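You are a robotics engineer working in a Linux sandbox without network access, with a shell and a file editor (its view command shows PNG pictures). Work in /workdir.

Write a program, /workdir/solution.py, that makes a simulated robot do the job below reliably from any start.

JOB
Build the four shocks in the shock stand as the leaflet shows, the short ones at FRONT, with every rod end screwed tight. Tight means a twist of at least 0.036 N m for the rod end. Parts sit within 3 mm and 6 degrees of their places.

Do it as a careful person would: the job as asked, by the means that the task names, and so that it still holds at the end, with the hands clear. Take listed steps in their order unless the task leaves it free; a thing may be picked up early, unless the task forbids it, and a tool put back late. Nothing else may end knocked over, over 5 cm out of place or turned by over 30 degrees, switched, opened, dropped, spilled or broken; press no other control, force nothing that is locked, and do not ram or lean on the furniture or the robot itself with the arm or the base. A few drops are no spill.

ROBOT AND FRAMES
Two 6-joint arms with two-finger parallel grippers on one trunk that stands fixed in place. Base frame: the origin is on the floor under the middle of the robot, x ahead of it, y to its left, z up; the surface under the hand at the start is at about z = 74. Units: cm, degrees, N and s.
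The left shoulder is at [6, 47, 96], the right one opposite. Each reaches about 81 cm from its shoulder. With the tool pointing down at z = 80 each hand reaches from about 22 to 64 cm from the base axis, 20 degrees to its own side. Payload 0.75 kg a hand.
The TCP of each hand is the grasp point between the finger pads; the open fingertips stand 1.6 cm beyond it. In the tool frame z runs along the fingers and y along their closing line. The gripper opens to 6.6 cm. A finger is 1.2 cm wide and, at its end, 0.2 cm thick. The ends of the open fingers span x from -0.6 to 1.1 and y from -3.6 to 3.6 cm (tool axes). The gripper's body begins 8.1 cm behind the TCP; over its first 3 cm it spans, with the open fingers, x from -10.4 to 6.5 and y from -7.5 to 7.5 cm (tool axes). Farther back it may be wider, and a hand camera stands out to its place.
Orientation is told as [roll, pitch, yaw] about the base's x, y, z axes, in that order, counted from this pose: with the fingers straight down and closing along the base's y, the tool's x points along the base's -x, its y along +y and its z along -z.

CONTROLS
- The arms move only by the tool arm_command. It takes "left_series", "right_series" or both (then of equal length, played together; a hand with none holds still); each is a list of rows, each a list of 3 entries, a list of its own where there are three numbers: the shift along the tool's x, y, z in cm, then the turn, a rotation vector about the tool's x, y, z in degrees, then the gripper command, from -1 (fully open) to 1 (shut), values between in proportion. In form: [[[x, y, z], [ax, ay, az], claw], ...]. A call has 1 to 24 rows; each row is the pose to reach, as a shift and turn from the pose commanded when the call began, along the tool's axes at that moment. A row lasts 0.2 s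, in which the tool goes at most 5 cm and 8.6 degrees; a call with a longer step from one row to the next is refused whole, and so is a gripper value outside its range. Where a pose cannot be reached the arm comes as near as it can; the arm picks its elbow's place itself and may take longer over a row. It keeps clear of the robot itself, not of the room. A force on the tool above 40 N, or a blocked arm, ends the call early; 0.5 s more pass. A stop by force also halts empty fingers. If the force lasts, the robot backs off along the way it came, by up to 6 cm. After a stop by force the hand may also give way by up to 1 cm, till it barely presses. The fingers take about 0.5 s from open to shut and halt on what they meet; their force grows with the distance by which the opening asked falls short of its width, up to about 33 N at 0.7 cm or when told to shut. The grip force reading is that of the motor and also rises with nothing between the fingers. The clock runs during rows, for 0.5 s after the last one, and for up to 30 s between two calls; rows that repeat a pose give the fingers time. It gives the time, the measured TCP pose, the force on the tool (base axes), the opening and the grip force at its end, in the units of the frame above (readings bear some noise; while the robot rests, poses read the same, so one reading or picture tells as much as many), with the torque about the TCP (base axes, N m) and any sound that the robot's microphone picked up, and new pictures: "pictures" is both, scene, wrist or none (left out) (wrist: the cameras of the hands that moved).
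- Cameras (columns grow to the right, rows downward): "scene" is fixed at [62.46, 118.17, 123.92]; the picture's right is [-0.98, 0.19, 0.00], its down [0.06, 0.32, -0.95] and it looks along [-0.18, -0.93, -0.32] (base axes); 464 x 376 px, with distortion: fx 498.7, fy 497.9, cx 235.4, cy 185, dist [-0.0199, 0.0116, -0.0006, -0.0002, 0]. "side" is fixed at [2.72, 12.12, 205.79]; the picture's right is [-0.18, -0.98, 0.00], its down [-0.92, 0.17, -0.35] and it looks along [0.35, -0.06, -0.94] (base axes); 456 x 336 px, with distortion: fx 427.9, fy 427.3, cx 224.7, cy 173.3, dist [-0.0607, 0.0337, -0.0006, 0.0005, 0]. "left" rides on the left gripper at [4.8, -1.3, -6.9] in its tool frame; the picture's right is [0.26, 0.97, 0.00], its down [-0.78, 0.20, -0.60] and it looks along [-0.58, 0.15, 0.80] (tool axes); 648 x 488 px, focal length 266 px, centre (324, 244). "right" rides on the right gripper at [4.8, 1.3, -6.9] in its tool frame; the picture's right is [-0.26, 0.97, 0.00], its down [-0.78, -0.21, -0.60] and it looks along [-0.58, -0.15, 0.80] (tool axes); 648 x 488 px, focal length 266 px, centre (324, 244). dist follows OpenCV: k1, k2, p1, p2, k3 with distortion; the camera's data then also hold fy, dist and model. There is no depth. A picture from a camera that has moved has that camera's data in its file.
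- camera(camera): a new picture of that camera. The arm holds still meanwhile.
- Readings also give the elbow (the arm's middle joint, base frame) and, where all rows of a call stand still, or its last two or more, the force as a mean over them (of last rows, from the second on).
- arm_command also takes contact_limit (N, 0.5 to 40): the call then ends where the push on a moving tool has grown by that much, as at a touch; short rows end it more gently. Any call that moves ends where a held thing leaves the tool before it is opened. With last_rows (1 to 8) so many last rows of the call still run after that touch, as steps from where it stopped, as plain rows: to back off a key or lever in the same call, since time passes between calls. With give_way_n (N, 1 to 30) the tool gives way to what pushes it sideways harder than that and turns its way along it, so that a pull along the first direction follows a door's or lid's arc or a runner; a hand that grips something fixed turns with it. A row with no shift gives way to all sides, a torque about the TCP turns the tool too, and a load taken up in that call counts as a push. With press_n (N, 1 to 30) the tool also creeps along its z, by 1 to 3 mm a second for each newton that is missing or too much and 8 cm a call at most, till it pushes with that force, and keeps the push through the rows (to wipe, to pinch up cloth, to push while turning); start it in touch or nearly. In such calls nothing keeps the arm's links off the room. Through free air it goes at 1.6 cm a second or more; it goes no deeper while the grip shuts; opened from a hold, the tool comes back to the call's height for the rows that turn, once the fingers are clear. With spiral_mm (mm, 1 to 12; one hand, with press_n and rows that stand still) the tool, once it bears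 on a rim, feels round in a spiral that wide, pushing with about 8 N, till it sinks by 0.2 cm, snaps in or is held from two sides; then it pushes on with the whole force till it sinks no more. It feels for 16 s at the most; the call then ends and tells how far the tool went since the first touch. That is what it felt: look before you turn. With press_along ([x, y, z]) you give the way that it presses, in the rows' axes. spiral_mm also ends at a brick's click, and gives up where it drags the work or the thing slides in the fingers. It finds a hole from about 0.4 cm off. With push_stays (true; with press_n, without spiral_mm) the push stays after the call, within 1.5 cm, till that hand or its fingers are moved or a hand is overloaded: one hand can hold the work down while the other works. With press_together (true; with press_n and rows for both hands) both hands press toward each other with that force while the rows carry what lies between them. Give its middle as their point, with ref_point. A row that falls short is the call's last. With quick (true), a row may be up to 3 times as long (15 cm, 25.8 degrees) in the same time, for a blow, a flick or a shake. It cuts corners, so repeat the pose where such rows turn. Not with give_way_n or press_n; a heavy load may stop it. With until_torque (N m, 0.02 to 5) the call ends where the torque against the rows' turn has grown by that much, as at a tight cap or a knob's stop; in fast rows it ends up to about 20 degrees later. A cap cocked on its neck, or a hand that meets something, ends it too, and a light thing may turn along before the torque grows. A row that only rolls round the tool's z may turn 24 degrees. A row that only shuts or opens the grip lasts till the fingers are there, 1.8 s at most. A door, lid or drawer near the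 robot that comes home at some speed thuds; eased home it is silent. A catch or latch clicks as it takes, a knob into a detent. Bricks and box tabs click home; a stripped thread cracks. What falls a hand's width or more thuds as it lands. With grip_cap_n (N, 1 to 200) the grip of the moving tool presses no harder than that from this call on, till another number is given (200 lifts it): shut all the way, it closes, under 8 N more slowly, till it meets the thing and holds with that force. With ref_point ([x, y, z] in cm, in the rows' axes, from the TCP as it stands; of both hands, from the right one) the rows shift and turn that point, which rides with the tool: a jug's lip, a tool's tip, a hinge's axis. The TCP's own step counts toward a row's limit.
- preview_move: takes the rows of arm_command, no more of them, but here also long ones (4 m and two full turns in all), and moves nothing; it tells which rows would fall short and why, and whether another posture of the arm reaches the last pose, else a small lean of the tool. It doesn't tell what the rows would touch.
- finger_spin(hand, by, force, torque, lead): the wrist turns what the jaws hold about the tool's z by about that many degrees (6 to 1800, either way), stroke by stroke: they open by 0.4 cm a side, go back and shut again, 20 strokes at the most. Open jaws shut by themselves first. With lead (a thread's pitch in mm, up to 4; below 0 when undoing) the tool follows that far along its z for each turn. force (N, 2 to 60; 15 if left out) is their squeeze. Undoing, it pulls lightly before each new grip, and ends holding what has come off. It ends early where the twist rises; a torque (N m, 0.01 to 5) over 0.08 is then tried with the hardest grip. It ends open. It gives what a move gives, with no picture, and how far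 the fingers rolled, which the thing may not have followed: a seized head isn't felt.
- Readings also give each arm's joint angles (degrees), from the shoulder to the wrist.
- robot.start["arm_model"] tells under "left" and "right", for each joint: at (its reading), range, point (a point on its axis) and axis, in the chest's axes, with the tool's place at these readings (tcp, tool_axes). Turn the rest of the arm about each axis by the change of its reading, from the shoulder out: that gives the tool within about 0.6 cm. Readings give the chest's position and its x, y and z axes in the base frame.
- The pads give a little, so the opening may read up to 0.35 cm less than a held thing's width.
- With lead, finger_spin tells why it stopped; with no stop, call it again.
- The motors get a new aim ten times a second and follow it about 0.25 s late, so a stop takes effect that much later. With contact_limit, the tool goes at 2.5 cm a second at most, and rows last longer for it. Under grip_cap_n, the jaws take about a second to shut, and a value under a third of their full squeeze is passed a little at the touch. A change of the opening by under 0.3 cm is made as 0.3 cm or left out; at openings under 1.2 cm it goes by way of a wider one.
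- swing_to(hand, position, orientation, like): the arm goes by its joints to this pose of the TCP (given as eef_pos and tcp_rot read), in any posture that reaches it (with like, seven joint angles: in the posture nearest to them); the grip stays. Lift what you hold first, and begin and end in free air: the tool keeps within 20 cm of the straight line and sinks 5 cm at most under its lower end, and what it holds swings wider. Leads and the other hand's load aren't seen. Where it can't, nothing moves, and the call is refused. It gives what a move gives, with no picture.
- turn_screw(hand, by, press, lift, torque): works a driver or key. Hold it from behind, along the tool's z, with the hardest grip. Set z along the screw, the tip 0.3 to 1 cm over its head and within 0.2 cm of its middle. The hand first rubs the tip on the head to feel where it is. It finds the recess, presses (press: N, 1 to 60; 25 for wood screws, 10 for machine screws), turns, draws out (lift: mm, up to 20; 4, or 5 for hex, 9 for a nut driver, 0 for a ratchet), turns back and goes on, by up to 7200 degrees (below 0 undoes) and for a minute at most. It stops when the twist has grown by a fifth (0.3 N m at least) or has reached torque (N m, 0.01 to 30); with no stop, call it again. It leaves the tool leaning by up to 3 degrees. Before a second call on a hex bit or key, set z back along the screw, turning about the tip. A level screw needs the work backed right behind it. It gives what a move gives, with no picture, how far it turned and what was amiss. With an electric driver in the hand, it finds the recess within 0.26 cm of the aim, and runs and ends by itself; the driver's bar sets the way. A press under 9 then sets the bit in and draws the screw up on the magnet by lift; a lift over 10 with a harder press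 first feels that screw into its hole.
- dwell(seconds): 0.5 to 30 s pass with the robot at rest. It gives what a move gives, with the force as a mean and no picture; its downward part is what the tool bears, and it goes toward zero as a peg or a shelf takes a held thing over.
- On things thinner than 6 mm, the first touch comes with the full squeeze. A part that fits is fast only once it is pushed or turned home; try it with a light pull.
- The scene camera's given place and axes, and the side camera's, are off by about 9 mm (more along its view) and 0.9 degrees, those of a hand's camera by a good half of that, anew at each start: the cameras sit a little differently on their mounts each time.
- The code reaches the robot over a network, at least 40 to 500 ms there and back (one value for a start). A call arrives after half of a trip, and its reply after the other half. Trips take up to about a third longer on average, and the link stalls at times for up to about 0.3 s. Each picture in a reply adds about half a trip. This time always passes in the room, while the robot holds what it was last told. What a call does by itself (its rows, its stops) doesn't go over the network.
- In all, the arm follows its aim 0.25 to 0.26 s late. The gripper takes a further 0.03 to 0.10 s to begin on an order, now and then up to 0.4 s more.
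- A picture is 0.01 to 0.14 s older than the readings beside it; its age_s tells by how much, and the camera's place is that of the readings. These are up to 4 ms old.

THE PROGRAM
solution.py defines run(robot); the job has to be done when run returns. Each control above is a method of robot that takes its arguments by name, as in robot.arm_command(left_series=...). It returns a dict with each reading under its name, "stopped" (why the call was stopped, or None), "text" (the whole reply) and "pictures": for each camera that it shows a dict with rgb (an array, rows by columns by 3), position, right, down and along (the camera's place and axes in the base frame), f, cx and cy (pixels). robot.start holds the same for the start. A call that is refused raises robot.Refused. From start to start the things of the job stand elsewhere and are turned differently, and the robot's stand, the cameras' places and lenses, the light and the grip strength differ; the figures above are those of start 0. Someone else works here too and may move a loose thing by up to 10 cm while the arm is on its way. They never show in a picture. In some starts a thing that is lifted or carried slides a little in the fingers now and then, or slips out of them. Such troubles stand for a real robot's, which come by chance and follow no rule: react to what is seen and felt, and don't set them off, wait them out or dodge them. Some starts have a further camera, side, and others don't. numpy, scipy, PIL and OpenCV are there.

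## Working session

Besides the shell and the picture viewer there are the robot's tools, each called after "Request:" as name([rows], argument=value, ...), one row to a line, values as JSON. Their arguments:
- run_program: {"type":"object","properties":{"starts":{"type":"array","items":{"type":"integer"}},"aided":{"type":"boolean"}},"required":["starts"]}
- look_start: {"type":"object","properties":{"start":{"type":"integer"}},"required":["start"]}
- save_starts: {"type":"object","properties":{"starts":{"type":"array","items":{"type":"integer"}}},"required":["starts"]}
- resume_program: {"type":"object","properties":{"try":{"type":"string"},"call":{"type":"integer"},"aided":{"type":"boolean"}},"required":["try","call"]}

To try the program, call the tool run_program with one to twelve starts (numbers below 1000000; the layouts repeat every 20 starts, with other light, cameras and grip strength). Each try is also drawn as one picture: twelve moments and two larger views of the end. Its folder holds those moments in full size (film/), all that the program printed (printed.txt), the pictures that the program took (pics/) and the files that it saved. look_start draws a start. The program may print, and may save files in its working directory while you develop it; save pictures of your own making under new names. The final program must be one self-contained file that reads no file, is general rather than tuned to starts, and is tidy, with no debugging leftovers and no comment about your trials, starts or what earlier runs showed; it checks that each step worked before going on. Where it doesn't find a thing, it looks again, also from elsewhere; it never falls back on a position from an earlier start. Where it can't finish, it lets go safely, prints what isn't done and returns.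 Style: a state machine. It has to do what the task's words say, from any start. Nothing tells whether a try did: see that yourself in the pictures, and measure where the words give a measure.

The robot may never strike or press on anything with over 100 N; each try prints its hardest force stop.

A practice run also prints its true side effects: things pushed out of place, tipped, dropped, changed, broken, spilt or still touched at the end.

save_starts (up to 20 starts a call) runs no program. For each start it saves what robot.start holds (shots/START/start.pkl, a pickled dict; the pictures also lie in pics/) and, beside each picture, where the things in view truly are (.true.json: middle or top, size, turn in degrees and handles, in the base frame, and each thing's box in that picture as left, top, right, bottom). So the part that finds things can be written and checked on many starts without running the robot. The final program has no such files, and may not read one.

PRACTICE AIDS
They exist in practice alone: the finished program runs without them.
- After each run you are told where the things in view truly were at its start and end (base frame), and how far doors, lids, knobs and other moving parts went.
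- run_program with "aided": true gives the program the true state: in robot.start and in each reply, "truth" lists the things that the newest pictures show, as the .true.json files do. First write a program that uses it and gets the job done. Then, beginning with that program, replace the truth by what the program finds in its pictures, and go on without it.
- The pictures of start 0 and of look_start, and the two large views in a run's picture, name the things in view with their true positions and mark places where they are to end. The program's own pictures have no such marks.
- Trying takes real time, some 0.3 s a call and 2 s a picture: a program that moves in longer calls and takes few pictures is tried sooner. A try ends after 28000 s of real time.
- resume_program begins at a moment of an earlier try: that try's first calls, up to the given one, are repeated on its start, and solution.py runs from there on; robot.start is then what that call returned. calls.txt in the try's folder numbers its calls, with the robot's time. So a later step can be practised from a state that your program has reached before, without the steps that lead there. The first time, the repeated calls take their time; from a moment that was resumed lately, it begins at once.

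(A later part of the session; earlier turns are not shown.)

```bash
cd /workdir && cat src/60_plan.py
```

```text
# ---------------------------------------------------------------------------------------------------------------------
# Planning: grips, ways to a seat, paths, and where the other hand watches from
# ---------------------------------------------------------------------------------------------------------------------

DAMPER_FOOT, COLLAR_FOOT, SPRING_FOOT = 76.0, 78.3, 79.1
LEAST_ROOM = 0.3
SWING_OPENING = 2.2
ANY_SPIN = range(0, 360, 15)
RELAY_COST, NO_WAY = 2.0, 100.0


class Seat:
    """Where a part is to stand, or to lie. The heights are those of its foot: seated, the lowest and highest at which
    it may be let go, where the fit begins to guide it, and clear of everything. Yaws, if given, are the only ones."""

    def __init__(self, kind, xy, seated, lowest, highest, entry, clear, yaws=None, name=None, lying=False):
        self.kind, self.xy, self.yaws, self.name, self.lying = kind, np.array(xy), yaws, name, lying
        self.attitude = Pose([-kind.height / 2 * lying, 0, 0], rot_y(90 * lying))
        self.seated, self.entry, self.clear = seated, entry, clear
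        close_fit = not lying and (kind in DAMPERS or name is not None and kind in (CUP, ROD_END))
        self.play, self.push = 0.06 if close_fit else 0.15, 0.5 if close_fit and kind is not CUP else 0.05
        self.leeway = 1.0 if not (name or close_fit) else 0.4 if kind is ROD_END else 0.2
        self.levels = np.linspace(lowest, highest, int((highest - lowest) / 0.6) + 2 + (name is None)) if highest > lowest else [lowest]

    def at(self, z, yaw=0.0):
        return Pose(np.r_[self.xy, z], rot_z(yaw)) @ self.attitude

    def tool(self, held):
        """The tool's pose in the frame of the part that it holds; a lying part has the fingers come from above."""
        return Pose(held.p, held.R @ rot_z(bearing(held.R[2]) * self.lying)).inverse()

    def is_under(self, part):
        return norm(part.pose.p[:2] - self.xy) < 1.0


def leaflet_steps():
    """The seats of the stand, step by step: dampers, collars, springs, cups, rod ends."""
    columns = []
    for n, y in enumerate(SOCKET_Y):
        damper, spring = (SHORT_DAMPER, SHORT_SPRING) if y > 0 else (LONG_DAMPER, LONG_SPRING)
        shoulder, tip = DAMPER_FOOT + damper.bulk[2][1], DAMPER_FOOT + damper.height
        cup = SPRING_FOOT + spring.height - CUP.bulk[0][1]
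        heights = ((damper, DAMPER_FOOT, DAMPER_FOOT, DAMPER_FOOT, BLOCK[1, 2], RING_Z + 1.3, (-90, 90)),
                   (COLLAR, COLLAR_FOOT, COLLAR_FOOT + 0.3, shoulder - 1.1, shoulder, tip + 1.2, None),
                   (spring, SPRING_FOOT, SPRING_FOOT + 0.3, shoulder - 1.1, shoulder, tip + 1.2, None),
                   (CUP, cup, cup + 0.5, cup + 0.5, tip, tip + 1.2, None),
                   (ROD_END, tip - 0.5, tip - 0.1, tip - 0.1, tip, tip + 1.2, None))
        columns.append([Seat(kind, (0.0, y), *rest, "the %s of shock %d" % (kind.name, n + 1)) for kind, *rest in heights])
    return [list(step) for step in zip(*columns)]


class Grip:
    """The tool's pose in a part's frame. The pads' lowest corner is at the height tip, and the part's axis passes
    through the middle of as much of the pads as lies within rise above that, but at most past behind their ends."""

    def __init__(self, lean, tip, rise, width, spins=ANY_SPIN, cost=0.0, past=1.1):
        R, way = tool_axes(0, lean), -1 if lean < 0 else 1
        pad = PAD[PAD[:, 2] > -1.0] @ R.T
        section = way * pad[pad[:, 2] <= pad[:, 2].min() + rise, 0]
        middle = way * max((section.min() + section.max()) / 2, section.max() - past)
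        self.tool = Pose([-middle, 0, tip - pad[:, 2].min()], R)
        self.tip, self.width, self.spins = tip, width, spins
        self.cost = cost + abs(lean - 10) / 30 + 0.5 * (lean < 0) + max(0.0, abs(lean) - 60) / 5


@lru_cache(None)
def grips(kind):
    if kind in DAMPERS:
        holds = [(kind.height - 2.0, 1.1, 0.38), (kind.height - 1.3, 0.8, 0.38, ANY_SPIN, 1.5, 0.9),
                 (kind.bulk[2][1] - 3.0, 1.2, 1.96, ANY_SPIN, 4.0, 0.75), (kind.bulk[2][1] + 0.4, 1.1, 0.38, ANY_SPIN, 5.0, 0.55)]
    elif kind in SPRINGS:
        holds = [(kind.height - 2.5, 1.2, 2.56), (kind.height - 1.8, 0.9, 2.56, ANY_SPIN, 0.8),
                 (kind.height - 4.0, 1.2, 2.56, ANY_SPIN, 1.5)]
    elif kind is ROD_END:
        holds = [(1.25, 0.75, 0.62, (0, 180)), (0.45, 0.55, 1.1, ANY_SPIN, 3.0, 0.4)]
    else:
        holds = [(0.15, 0.35, 2.9) if kind is COLLAR else (0.2, 0.45, 2.7)]
    return sorted((Grip(lean, *hold) for hold in holds for lean in range(-85, 86, 5)), key=lambda grip: grip.cost)


def backed_off(pose):
    """From here a hand sees what it is about to take, or has just let go."""
    return pose.shifted(4.0 * UP - 3.5 * pose.R[:, 2])


class Route:
    """One part's way to a seat: the hand, its grip, and its pose and opening for taking the part."""

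    def __init__(self, part, seat, cost=NO_WAY, hand=None, grip=None, pose=None, opening=None):
        self.cost, self.hand, self.part, self.seat = cost, hand, part, seat
        self.grip, self.pose, self.opening = grip, pose, opening
        self.misfits, self.stops = 0.0, 0


class Strokes:
    """How a hand swings about the axis of a rod end, from the first heading to the last, in steps of some degrees."""

    def __init__(self, hand, seat, lean):
        self.hand, self.seat, self.grip = hand, seat, Grip(lean, 0.3, 0.55, 1.0)
        self.point = self.grip.tool.into(UP * self.grip.tip)
        self.step = np.clip(6 / np.sin(np.radians(lean + 1)), 8, 23)
        self.first = self.last = self.eye = None

    def at(self, heading, rise=0.0):
        return self.seat.at(self.seat.seated + rise, heading) @ self.grip.tool

    def swing(self, start, end, step, rise=0.0):
        return [self.at(heading, rise) for heading in np.linspace(start, end, int(abs(end - start) / step) + 2)[1:]]


class Planner:
    """Plans for the world as it is when the planner is made."""

    def __init__(self, world, hands):
        self.world, self.hands = world, hands
        self.obstacles, self.pick = lru_cache(None)(self.obstacles), lru_cache(None)(self.pick)

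    def obstacles(self, *but):
        return self.world.cover(*but) + self.world.leaflet + TRUNK.placed(self.hands[0].calibration.base())

    @staticmethod
    def room(hand, pose, opening, obstacles, floor=0.25, loaded=False):
        """How near a gripper comes to the obstacles; it may come nearer to the floor by the given amount."""
        points = hand.gripper.points(opening)
        if loaded and hand.load:
            points = np.vstack([points, hand.held.out_of(hand.load.kind.solids.points)])
        points = pose.out_of(points)
        return min(obstacles.gap(points), hand.gripper.solids(opening).gap(pose.into(obstacles.points)),
                   FLOOR.gap(points) + floor)

    @staticmethod
    def strain(hand, *poses):
        """A cost of reaching the poses; it is higher where something has gone wrong before."""
        slack = 8.0
        for pose in poses:
            slack = min(slack, hand.slack(pose))
            if slack < 0:
                return NO_WAY
        mishaps = sum(norm(d[:3]) < 9 and norm(d[3:]) < 20 for d in (poses[0].minus(pose) for pose in hand.mishaps))
        return (8 - slack) / 4 + abs(wrap(heading_of(poses[0]) - hand.azimuth(poses[0].p))) / 60 + 2 * mishaps ** 2

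    def pick(self, hand, part, grip, heading=None):
        """The best pose and opening for a grip on a part, with their cost. A heading, if given, is preferred."""
        options = []
        for frame, spin in product(part.frames(), grip.spins):
            if grip.spins is ANY_SPIN:
                spin += bearing(frame.R[2]) if part.tilt() > 5 else -bearing(frame.R[:, 0])
            pose = Pose(frame.p, frame.R @ rot_z(spin)) @ grip.tool
            if abs(pose.R[2, 1]) < (0.72 if part.tilt() > 60 else 0.17) and pose.R[2, 2] < -0.45:
                if part.tilt() > 60:
                    pose = pose.shifted(np.clip(0.12 - FLOOR.gap(pose.out_of(hand.gripper.points(2.5))), 0, 0.25) * UP)
                off = 0.0 if heading is None else abs(wrap(heading_of(pose) - heading)) / 15
                slant = 3 * abs(pose.R[2, 1]) + 3 * (abs(pose.R[2, 1]) > 0.17)
                options.append((self.strain(hand, pose, backed_off(pose)) + off + slant, pose))
        best = NO_WAY, None, None
        for cost, pose in sorted(options, key=lambda option: option[0]):
            for extra, spare in ((0.0, 1.6), (1.0, 1.0)):
                if cost + extra >= best[0]:
                    break
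                opening, obstacles = round(grip.width + spare, 1), self.obstacles(part)
                room = self.room(hand, pose, opening, obstacles, floor=0.25)
                if room > LEAST_ROOM and self.room(hand, backed_off(pose), opening, obstacles) > 2 * LEAST_ROOM \
                        and hand.gripper.body.gap(pose.into(part.solids().points)) > 2 * LEAST_ROOM:
                    tight = max(0.0, 1.0 - self.room(hand, pose, opening, obstacles, floor=1.0))
                    best = min(best, (cost + extra + 3 * tight, pose, opening), key=lambda option: option[0])
        return best

    def place(self, hand, part, held, width, seat, yaws=None):
        """The best yaw and level at which to let a held part go, with their cost."""
        tool, opening, obstacles = seat.tool(held), round(width + 1.0, 1), self.obstacles(part)
        ahead = hand.azimuth(np.r_[seat.xy, 0]) - heading_of(seat.attitude @ tool)
        options = [(self.strain(hand, seat.at(seat.clear, yaw) @ tool, seat.at(seat.levels[0], yaw) @ tool), yaw)
                   for yaw in yaws or ahead + np.array(ANY_SPIN)]
        best = NO_WAY, None, None
        for cost, yaw in sorted(options):
            for level in seat.levels:
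                fall = cost + 0.4 * (level - seat.levels[0])
                if fall >= best[0]:
                    break
                pose = seat.at(level, yaw) @ tool
                if self.room(hand, pose, opening, obstacles) > LEAST_ROOM:
                    tight = max(0.0, 0.9 - self.room(hand, pose, opening, obstacles, floor=1.0))
                    best = min(best, (fall + 3 * tight, yaw, level), key=lambda option: option[0])
        return best

    def _place_cost(self, hand, part, grip, seat):
        held = grip.tool.inverse()
        if not seat.yaws:
            return self.place(hand, part, held, grip.width, seat)[0]
        # How a damper's eye is turned shows only after it is lifted, so the hand needs leeway to turn it.
        ahead = hand.azimuth(np.r_[seat.xy, 0])
        costs = [self.place(hand, part, held, grip.width, seat, [ahead + off])[0] for off in (0, -25, 25)]
        return costs[0] + min(4.0, max(costs) - costs[0])

    def route(self, part, seat):
        """The cheapest way to take a part and put it on a seat with one grip."""
        best = Route(part, seat)
        for grip, hand in product(grips(part.kind), self.hands):
            if grip.cost >= best.cost:
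                break
            twist = wrap(bearing(part.pose.R[:, 0]) - 90, 180)
            heading = round(hand.azimuth(np.r_[seat.xy, 0]) + twist, -1) if seat.yaws and part.tilt() < 15 else None
            cost, pose, opening = self.pick(hand, part, grip, heading)
            if grip.cost + cost < best.cost:
                cost += grip.cost + self._place_cost(hand, part, grip, seat)
                best = Route(part, seat, cost, hand, grip, pose, opening) if cost < best.cost else best
        return best

    def rests(self, part):
        """Free places where a part can be left for a while. On the board it rests as it did, standing or lying."""
        kind, others, top = part.kind, self.world.cover(part), RACK[1, 2]
        lying = part.tilt() > 60 and kind.height > 2 * kind.radius
        rests = [Seat(kind, hole[:2], hole[2], hole[2], hole[2], top, top + 1.5) for hole in RACK_HOLES
                 if kind in DAMPERS and others.gap((hole + 4 * UP)[None]) > 0.5]
        if lying or kind not in DAMPERS:
            z, free = BOARD[1, 2] + kind.radius * lying, 3.2 + kind.height / 3 * lying
            rests += [Seat(kind, (x, y), z, z + 0.05, z + 0.5, z + 0.6, z + 2.5, lying=lying)
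                      for x in (-8.2, -12.0, 7.0, 0.0) for y in np.arange(-28.0, 29.0, 4.0)
                      if others.gap(np.array([[x, y, BOARD[1, 2] + 0.5]])) > free and (x < 7 or not lying)]
        return rests

    def supposing(self, route):
        """A planner for when a route has been gone, and the part as it is then."""
        part, seat, world = route.part, route.seat, copy(self.world)
        yaw = self.place(route.hand, part, route.grip.tool.inverse(), route.grip.width, seat)[1]
        moved = Part(part.kind, seat.at(seat.seated, yaw or 0.0))
        world.loose, world.mounted = [other for other in world.loose if other is not part], world.mounted + [moved]
        return Planner(world, self.hands), moved

    def relay(self, part, seat):
        """The first leg of the cheapest way to a seat by way of a rest, with the cost of the whole way."""
        ways = [Route(part, seat)]
        for rest in sorted(self.rests(part), key=lambda rest: norm(rest.xy - seat.xy) + norm(rest.xy - part.pose.p[:2])):
            first = self.route(part, rest)
            if first.hand:
                planner, moved = self.supposing(first)
                first.cost += planner.route(moved, seat).cost + RELAY_COST
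                ways += [first] * int(first.cost < NO_WAY)
            if len(ways) > 4:
                break
        return min(ways, key=lambda way: way.cost)

    def _pairs(self, seats):
        """The routes that together fill the seats best, the easiest first. Some may lack a hand."""
        parts = [part for part in self.world.loose if part.kind in [seat.kind for seat in seats]]
        routes = {(part, seat): self.route(part, seat) for part in parts for seat in seats if part.kind is seat.kind}
        costs = np.array([[min(routes[part, seat].cost, 20 + norm(part.pose.p[:2] - seat.xy) / 10) + part.doubt()
                           if (part, seat) in routes else NO_WAY for seat in seats] for part in parts])
        pairs = sorted(zip(*linear_sum_assignment(costs.reshape(-1, len(seats)))), key=lambda pair: costs[pair])
        return [routes[parts[i], seats[j]] for i, j in pairs if costs[i, j] < NO_WAY]

    def _in_good_order(self, seats):
        """A standing damper may bar the way to the next socket. Returns how few seats need stay empty, and the first
        route toward that."""
        best = len(seats), None
        for route in self._pairs(seats) if seats else []:
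            if route.hand and best[0]:
                rest = [seat for seat in seats if seat is not route.seat]
                empty = self.supposing(route)[0]._in_good_order(rest)[0]
                best = (empty, route) if empty < best[0] else best
        return best

    def next_route(self, seats):
        """What to do next toward filling the seats, or None."""
        first = self._in_good_order(seats)[1] if seats[0].kind in DAMPERS else None
        for route in [first] if first else self._pairs(seats):
            if not route.hand or route.cost > 7.0 and not route.part.failures:
                route = min(route, self.relay(route.part, route.seat), key=lambda way: way.cost)
            if route.hand:
                return route
        return None

    def path(self, hand, goal, other, opening=0.0):
        """Joint angles that take a hand to a pose over all that stands in the way, or None."""
        start, obstacles = hand.pose(), self.obstacles(hand.load) + other
        opening = round(max(opening, hand.opening, (1 - hand.claw) * FULL_OPENING / 2), 1)
        ends = [(end, self.room(hand, end, opening, obstacles, 0.0, True)) for end in (start, goal)]

        def surplus(q):
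            pose = hand.calibration.tool(q)
            need = min([2.0] + [room - 0.15 + 0.3 * norm(pose.minus(end) * [1, 1, 0, 0.15, 0.15, 0.15]) for end, room in ends])
            return self.room(hand, pose, opening, obstacles, 0.0, True) - need

        best, most = None, -0.8
        for back, height in product((0, 6), (0, 83, 86, 89, 92, 95, 99, 104, 110)):
            if 0 < height < min(start.p[2], goal.p[2]):
                continue
            rise, fall = (self._way_up(hand, end, back * (not hand.load), height) for end in (start, goal))
            if any(q is None for q in rise + fall):
                continue
            path = rise[1:] + rise[1:][-1:] + hand.joint_path(rise[-1], fall[-1]) + (fall[::-1] if len(fall) > 1 else [])
            least = min(surplus(q) for a, b in zip([hand.q] + path, path) for q in ((a + b) / 2, b))
            if least >= 0:
                return path
            if least > most:
                best, most = path, least
        return best

    def _way_up(self, hand, pose, back, height):
        """Joint angles from a pose back along the fingers, then up to a height."""
        poses = [pose]
        if back and pose.p[2] < 95:
            poses += pose.line_to(pose.shifted(-back * pose.R[:, 2]), 2.2)
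        if poses[-1].p[2] < height - 0.5:
            poses += poses[-1].line_to(self.raised(hand, poses[-1], height), 2.2)
        return [hand.calibration.joints(pose) for pose in poses]

    @staticmethod
    def raised(hand, pose, height):
        """The pose lifted to a height, and drawn in toward the shoulder as far as reach demands."""
        inward = -rot_z(hand.azimuth(pose.p))[:, 0]
        lifted = [pose.shifted((height - pose.p[2]) * UP + k * inward) for k in range(12)]
        return next((up for up in lifted if hand.slack(up) > -3), pose)

    def watch(self, hand, worker, low, seat):
        """A hand's path to where it sees the foot of the worker's load from the side, and stays clear of the worker
        down to the pose low. The path is empty if the present pose is nearly as good, and None if there is none.
        With a rod end the spring under it has to show as well."""
        pose, part = worker.pose(), worker.load
        points = (pose @ worker.held).out_of(part.kind.points[part.kind.points[:, 2] < 1.4])
        target, body = points.mean(0), worker.gripper.solids(round(worker.opening + 1.0, 1))
        busy, obstacles = body.placed(pose) + body.placed(low), self.obstacles(part)
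        screens = body.placed(pose) + self.world.cover_of(seat) + self.world.leaflet
        if part.kind is ROD_END and seat.name:
            points = np.vstack([points, seat.at(0.0).out_of(lathe([(seat.seated - 2.5, 1.0), (seat.seated - 4.5, 1.0)], 6))])
        own_ray, wanted = target - worker.calibration.camera(worker.q).p, 18 if part.kind in DAMPERS else 33
        options = [(-0.8, hand.pose())]
        for distance, off, rise in product((16, 19, 22, 26, 31, 36), (0, -15, 15, -30, 30, -50, 50), (-8, 0, 12)):
            R = tool_axes(hand.azimuth(target) + off, 75 - wanted - rise)
            options.append((abs(off) / 60, hand.looking(target, R, distance, 135)))
        ranked = []
        for cost, option in options:
            camera = option @ hand.calibration.lens()
            ray, (x, y, z) = target - camera.p, camera.into(target)
            if z > 10 and abs(x / z) < 0.6 and -0.7 < y / z < -0.25 and hand.slack(option) > -1:
                hidden = screens.hide(points, camera.p, 0.1).any(0).mean()
                ranked.append((cost + norm(ray) / 6 + abs(between(ray, -UP) - 90 + wanted) / 10 + 4 * hidden
                               + max(0.0, abs(between(ray, own_ray) - 90) - 25) / 8, option))
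        for _, option in sorted(ranked, key=lambda option: option[0]):
            if self.room(hand, option, FULL_OPENING, obstacles, 0.0) > 1.5 \
                    and self.room(hand, option, FULL_OPENING, busy, 50.0) > 3.0:
                path = [] if option is options[0][1] else self.path(hand, option, worker.solids(), FULL_OPENING)
                if path is not None:
                    return path
        return None

    def strokes(self, part, seat):
        """The quickest strokes with which to screw a rod end down."""
        options, obstacles = [], self.obstacles(part)
        for hand, lean in product(self.hands, range(0, 56, 5)):
            strokes, ahead = Strokes(hand, seat, lean), hand.azimuth(part.pose.p)

            def free(off):
                pose = strokes.at(ahead + off)
                return hand.slack(pose.shifted(2 * UP)) > 0 and self.room(hand, pose, SWING_OPENING, obstacles) > 0.35

            ends = [next((off for off in range(0, way * 130, way * 5) if not free(off)), way * 130) for way in (1, -1)]
            strokes.first, strokes.last = ahead + ends[0] - 10, ahead + ends[1] + 10
            if strokes.first - strokes.last > 25:
                options.append((1 / strokes.step + 3 / (strokes.first - strokes.last) + lean / 5000, strokes))
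        if not options:
            raise Trouble("no hand can turn " + seat.name)
        return min(options, key=lambda option: option[0])[1]
```

```bash
cd /workdir && cat src/10_core.py
```

```text
from copy import copy
from functools import cached_property, lru_cache
from itertools import product

import cv2
import numpy as np
from scipy.optimize import linear_sum_assignment
from scipy.spatial import ConvexHull

cv2.setNumThreads(1)

# Lengths are in cm and angles in degrees. The bench frame has its origin under the middle of the row of sockets,
# y along the row toward FRONT, x away from the lettering, and z as in the base frame.
UP = np.array([0.0, 0.0, 1.0])
TABLE_Z = 74.0
BOARD = np.array([[-16.0, -32.0, TABLE_Z], [9.96, 32.0, 74.9]])
PLATE = np.array([[-4.16, -10.29, 74.9], [2.9, 10.29, 75.95]])
BLOCK = np.array([[-2.0, -9.61, 75.95], [2.01, 9.61, 77.32]])
RACK = np.array([[4.7, 10.55, 74.9], [8.3, 30.95, 76.55]])
RACK_HOLES = [np.array([6.5, 12.5 + 5.5 * k, 75.25]) for k in range(4)]
WALL_Y = -56.0
SOCKET_PITCH = 4.8
SOCKET_Y = [SOCKET_PITCH * k for k in (1.5, 0.5, -0.5, -1.5)]
RING_IN, RING_OUT, RING_Z = 1.225, 1.665, 78.04


class Trouble(Exception):
    """A step did not come off; the state machine decides how to go on."""


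# ---------------------------------------------------------------------------------------------------------------------
# Geometry
# ---------------------------------------------------------------------------------------------------------------------

def norm(v, **kw):
    return np.linalg.norm(v, **kw)


def unit(v):
    return np.asarray(v, float) / max(norm(v), 1e-12)


def wrap(angle, period=360.0):
    return (angle + period / 2) % period - period / 2


def bearing(v):
    return np.degrees(np.arctan2(v[1], v[0]))


def between(a, b):
    return np.degrees(np.arccos(np.clip(unit(a) @ unit(b), -1, 1)))


def turn(v):
    """Rotation matrix of a rotation vector."""
    return cv2.Rodrigues(np.radians(np.asarray(v, float)))[0]


def turn_of(R):
    """Rotation vector of a rotation matrix."""
    v = np.array([R[2, 1] - R[1, 2], R[0, 2] - R[2, 0], R[1, 0] - R[0, 1]]) / 2
    s, c = norm(v), (np.trace(R) - 1) / 2
    if c < -0.99:
        return np.degrees(cv2.Rodrigues(R)[0].ravel())
    return np.degrees(v * (np.arctan2(s, c) / s if s > 1e-9 else 1.0))


def turn_onto(a, b):
    """The least rotation that takes direction a to direction b."""
    axis = np.cross(a, b)
    return turn(unit(axis if norm(axis) > 1e-9 else across(a)[0]) * between(a, b))


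def across(axis):
    """Two unit vectors square to the axis and to each other."""
    u = unit(np.cross(axis, UP if abs(axis[2]) < 0.9 else [0.0, 1.0, 0.0]))
    return u, np.cross(axis, u)


def rot_y(angle):
    c, s = np.cos(np.radians(angle)), np.sin(np.radians(angle))
    return np.array([[c, 0, s], [0, 1, 0], [-s, 0, c]])


def rot_z(angle):
    c, s = np.cos(np.radians(angle)), np.sin(np.radians(angle))
    return np.array([[c, -s, 0], [s, c, 0], [0, 0, 1]])


def squared_up(M):
    u, _, v = np.linalg.svd(M)
    return u @ v


def tool_axes(heading, lean):
    """Fingers down with a level closing line. The camera looks toward the heading; the fingers lean that way."""
    return rot_z(heading) @ rot_y(180.0 - lean)


def heading_of(pose):
    return bearing(pose.R[:, 1]) - 90.0


class Pose:
    """A rigid frame: origin p and axes R (as columns)."""

    def __init__(self, p, R):
        self.p, self.R = np.array(p, float), R

    def __matmul__(self, other):
        return Pose(self.p + self.R @ other.p, self.R @ other.R)

    def inverse(self):
        return Pose(-self.R.T @ self.p, self.R.T)

    def out_of(self, points):
        return self.p + np.asarray(points) @ self.R.T

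    def into(self, points):
        return (np.asarray(points) - self.p) @ self.R

    def shifted(self, shift):
        return Pose(self.p + shift, self.R)

    def nudged(self, d):
        return Pose(self.p + d[:3], turn(d[3:]) @ self.R)

    def minus(self, other):
        return np.r_[self.p - other.p, turn_of(self.R @ other.R.T)]

    def turned_about(self, point, R):
        return Pose(point + R @ (self.p - point), R @ self.R)

    def line_to(self, goal, step, turn_step=6.0):
        d = goal.minus(self)
        n = int(max(1, np.ceil(norm(d[:3]) / step), np.ceil(norm(d[3:]) / turn_step)))
        return [self.nudged(d * k / n) for k in range(1, n + 1)]


def box(low, high):
    return np.array([[x, y, z] for x in (low[0], high[0]) for y in (low[1], high[1]) for z in (low[2], high[2])], float)


def lathe(profile, sides=24):
    """Points on the circles of a body of revolution about z, given as (z, radius) pairs."""
    t = np.arange(sides) * 2 * np.pi / sides
    return np.vstack([np.c_[r * np.cos(t), r * np.sin(t), np.full(sides, z)] for z, r in profile])


def prism(low, high, radius):
    return lathe([(low, radius * 1.05), (high, radius * 1.05)], 8)


def along_lines(corners, step):
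    """Points along a chain of corners."""
    return np.vstack([np.linspace(a, b, int(norm(b - a) / step) + 2) for a, b in zip(corners, corners[1:])])


class Solids:
    """Convex bodies, each with its corners and its faces (outward normal, offset)."""

    FACES = 10

    def __init__(self, corners=(), faces=None):
        self.corners = list(corners)
        if faces is None:
            faces = [np.resize(np.unique(ConvexHull(c).equations.round(5), axis=0), (self.FACES, 4)) for c in corners]
        self.faces = np.reshape(faces, (-1, self.FACES, 4))

    def __add__(self, other):
        return Solids(self.corners + other.corners, np.vstack([self.faces, other.faces]))

    def placed(self, pose):
        normals = self.faces[..., :3] @ pose.R.T
        offsets = self.faces[..., 3:] - normals @ pose.p[:, None]
        return Solids([pose.out_of(c) for c in self.corners], np.concatenate([normals, offsets], 2))

    @cached_property
    def points(self):
        """The corners, and some points inside."""
        return np.vstack([np.vstack([c, (c[::2] + c.mean(0)) / 2, c.mean(0)]) for c in self.corners])

    def _heights(self, points):
        faces = self.faces.transpose(1, 0, 2).astype(np.float32)
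        return faces[..., :3] @ np.asarray(points, np.float32).T + faces[..., 3:]

    def gap(self, points):
        """A lower bound of the distance to the nearest of the points; negative if one lies inside."""
        return float(self._heights(points).max(0).min(initial=50.0))

    def hide(self, points, eye, grow):
        """For each body, which of the points it hides from the eye."""
        a, b = self._heights(points) - grow, self._heights(eye[None]) - grow
        t = a / np.where(a == b, 1e-9, a - b)
        enter, leave = np.where(a > 0, np.where(b > 0, 2, t), 0).max(0), np.where(b > 0, t, 1).min(0)
        return enter < leave


def over_board(point):
    return (BOARD[0, :2] < point[:2]).all() and (point[:2] < BOARD[1, :2]).all()


STAND = Solids([box(*PLATE), box(*BLOCK), box(*RACK)]
               + [prism(BLOCK[1, 2], RING_Z, RING_OUT) + [0, y, 0] for y in SOCKET_Y])


# ---------------------------------------------------------------------------------------------------------------------
# Arm kinematics and their calibration
# ---------------------------------------------------------------------------------------------------------------------

JOINTS = [0, 1, 3, 4, 5, 6]
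TOOL_DOWN = np.diag([-1.0, 1.0, -1.0])


def read_pose(reading, side):
    roll, pitch, yaw = reading[side + "_tcp_rot"]
    return Pose(reading[side + "_eef_pos"], rot_z(yaw) @ rot_y(pitch) @ turn([roll, 0, 0]) @ TOOL_DOWN)


def given_camera(picture):
    return Pose(picture["position"], squared_up(np.array([picture[k] for k in ("right", "down", "along")]).T))


class Linkage:
    """The arm as its motors read it: waist, shoulder, elbow and a spherical wrist."""

    def __init__(self, model, chest):
        points, at = np.array(model["point"]), model["at"]
        self.sign = np.sign(model["axis"][0][2])
        self.shoulder = points[1] + np.round(chest, 1)
        upper = points[3] - points[1]
        self.upper, self.fore = norm(upper), norm(points[5] - points[3])
        self.tool = norm(model["tcp"] - points[5])
        self.crank = np.degrees(np.arctan2(upper @ rot_z(self.sign * at[0])[:, 0], upper[2])) - at[1]
        self.limits = np.array(model["range"])[JOINTS]

    def elbow(self, q):
        return self.shoulder + rot_z(self.sign * q[0]) @ rot_y(q[1] + self.crank)[:, 2] * self.upper

    def forward(self, q):
        fore = rot_z(self.sign * q[0]) @ rot_y(q[1] + q[2])
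        R = fore @ rot_z(self.sign * q[3]) @ rot_y(q[4]) @ rot_z(self.sign * q[5])
        return Pose(self.elbow(q) + fore[:, 2] * self.fore + R[:, 2] * self.tool, R)

    def inverse(self, pose):
        """Joint angles with the elbow up, or None where the wrist is out of reach."""
        w = pose.p - pose.R[:, 2] * self.tool - self.shoulder
        c = (w @ w - self.upper ** 2 - self.fore ** 2) / (2 * self.upper * self.fore)
        if abs(c) >= 1:
            return None
        bend = np.arccos(c)
        rise = np.arctan2(np.hypot(w[0], w[1]), w[2]) - np.arctan2(self.fore * np.sin(bend), self.upper + self.fore * c)
        waist, shoulder, elbow = bearing(w), np.degrees(rise) - self.crank, np.degrees(bend) + self.crank
        W = (rot_z(waist) @ rot_y(shoulder + elbow)).T @ pose.R
        return np.array([self.sign * waist, shoulder, elbow, self.sign * bearing(W[:2, 2]),
                         np.degrees(np.arccos(np.clip(W[2, 2], -1, 1))), self.sign * bearing([-W[2, 0], W[2, 1]])])

    def refined(self, q, pose, weight):
        """Joint angles that agree best with a coarse reading q and a reading of the tool's pose."""
        here = self.forward(q)
        J = np.array([self.forward(q + d).minus(here) for d in np.eye(6) * 0.01]).T / 0.01 * weight[:, None]
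        return q + np.linalg.solve(J.T @ J + np.eye(6), J.T @ (pose.minus(here) * weight))


class Calibration:
    """Where the tool and its camera truly are in the bench frame for given motor angles, learned from pictures.

    The unknowns: the camera's seat (6), joint offsets (6), the shoulder's place and turn (6) and sag of two joints."""

    SPREAD = np.r_[0.6, 0.4, 0.8, [0.5] * 3, 1.5, 1.0, 1.0, 3.0, 2.5, 3.0, 2.0, 2.0, 0.6, 0.5, 0.5, 3.0, 0.4, 0.4]
    SCATTER = np.diag([0.02] * 3 + [0.04] * 3) ** 2

    def __init__(self, linkage, mount):
        self.linkage, self.mount = linkage, mount
        self.guess_bench(np.zeros(2), 0.0)

    def guess_bench(self, middle, yaw):
        """Start afresh from a rough idea of where the stand is in the base frame."""
        shoulder = self.linkage.shoulder
        self.prior = np.zeros(20)
        self.prior[12:15] = rot_z(-yaw) @ (shoulder - np.r_[middle, 0.0]) - shoulder
        self.prior[17] = -yaw
        self.x, self.cov = self.prior.copy(), np.diag(self.SPREAD ** 2)
        self.fixes = []

    def _offsets(self, q, x):
        upper, fore = np.sin(np.radians([q[1] + self.linkage.crank, q[1] + q[2]]))
        return x[6:12] + np.array([0, x[18] * (upper + 0.6 * fore - 1.2), x[19] * (fore - 0.9), 0, 0, 0])

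    def base(self, x=None):
        """The base frame within the bench frame."""
        x = self.x if x is None else x
        R, shoulder = rot_z(x[17]) @ turn([x[15], x[16], 0]), self.linkage.shoulder
        return Pose(shoulder + x[12:15] - R @ shoulder, R)

    def stand(self):
        """The stand's middle and yaw in the base frame."""
        bench = self.base().inverse()
        return bench.p[:2], bearing(bench.R[:, 0])

    def shoulder(self):
        return self.linkage.shoulder + self.x[12:15]

    def elbow(self, q):
        return self.base().out_of(self.linkage.elbow(q))

    def tool(self, q, x=None):
        x = self.x if x is None else x
        return self.base(x) @ self.linkage.forward(q + self._offsets(q, x))

    def lens(self, x=None):
        """The camera in the tool's frame."""
        x = self.x if x is None else x
        return self.mount.nudged(x[:6])

    def camera(self, q, x=None):
        return self.tool(q, x) @ self.lens(x)

    def joints(self, pose):
        q = self.linkage.inverse(self.base().inverse() @ pose)
        return None if q is None else q - self._offsets(q - self.x[6:12], self.x)

    def _slopes(self, q):
        here = self.camera(q)
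        return np.array([self.camera(q, self.x + d).minus(here) for d in np.eye(20) * 0.01]).T / 0.01

    def camera_doubt(self, q):
        J = self._slopes(q)
        return J @ self.cov @ J.T + self.SCATTER

    def learn(self, q, camera, information):
        """Take in one camera pose measured against the bench."""
        H = information
        self.fixes.append([q, camera, H - H @ np.linalg.solve(H + np.linalg.inv(self.SCATTER), H), self._slopes(q)])
        del self.fixes[20:-40]
        for _ in range(3):
            self._solve(relinearise=len(self.fixes) < 12)

    def _solve(self, relinearise):
        H = np.diag(self.SPREAD ** -2.0)
        g = H @ (self.x - self.prior)
        for fix in self.fixes:
            if relinearise:
                fix[3] = self._slopes(fix[0])
            q, camera, W, J = fix
            r = self.camera(q).minus(camera)
            weight = 1 / (1 + r @ W @ r / 20) if len(self.fixes) > 5 and fix is not self.fixes[-1] else 1.0
            H += weight * J.T @ W @ J
            g += weight * J.T @ W @ r
        self.cov = np.linalg.inv(H)
        self.x = self.x - self.cov @ g
```

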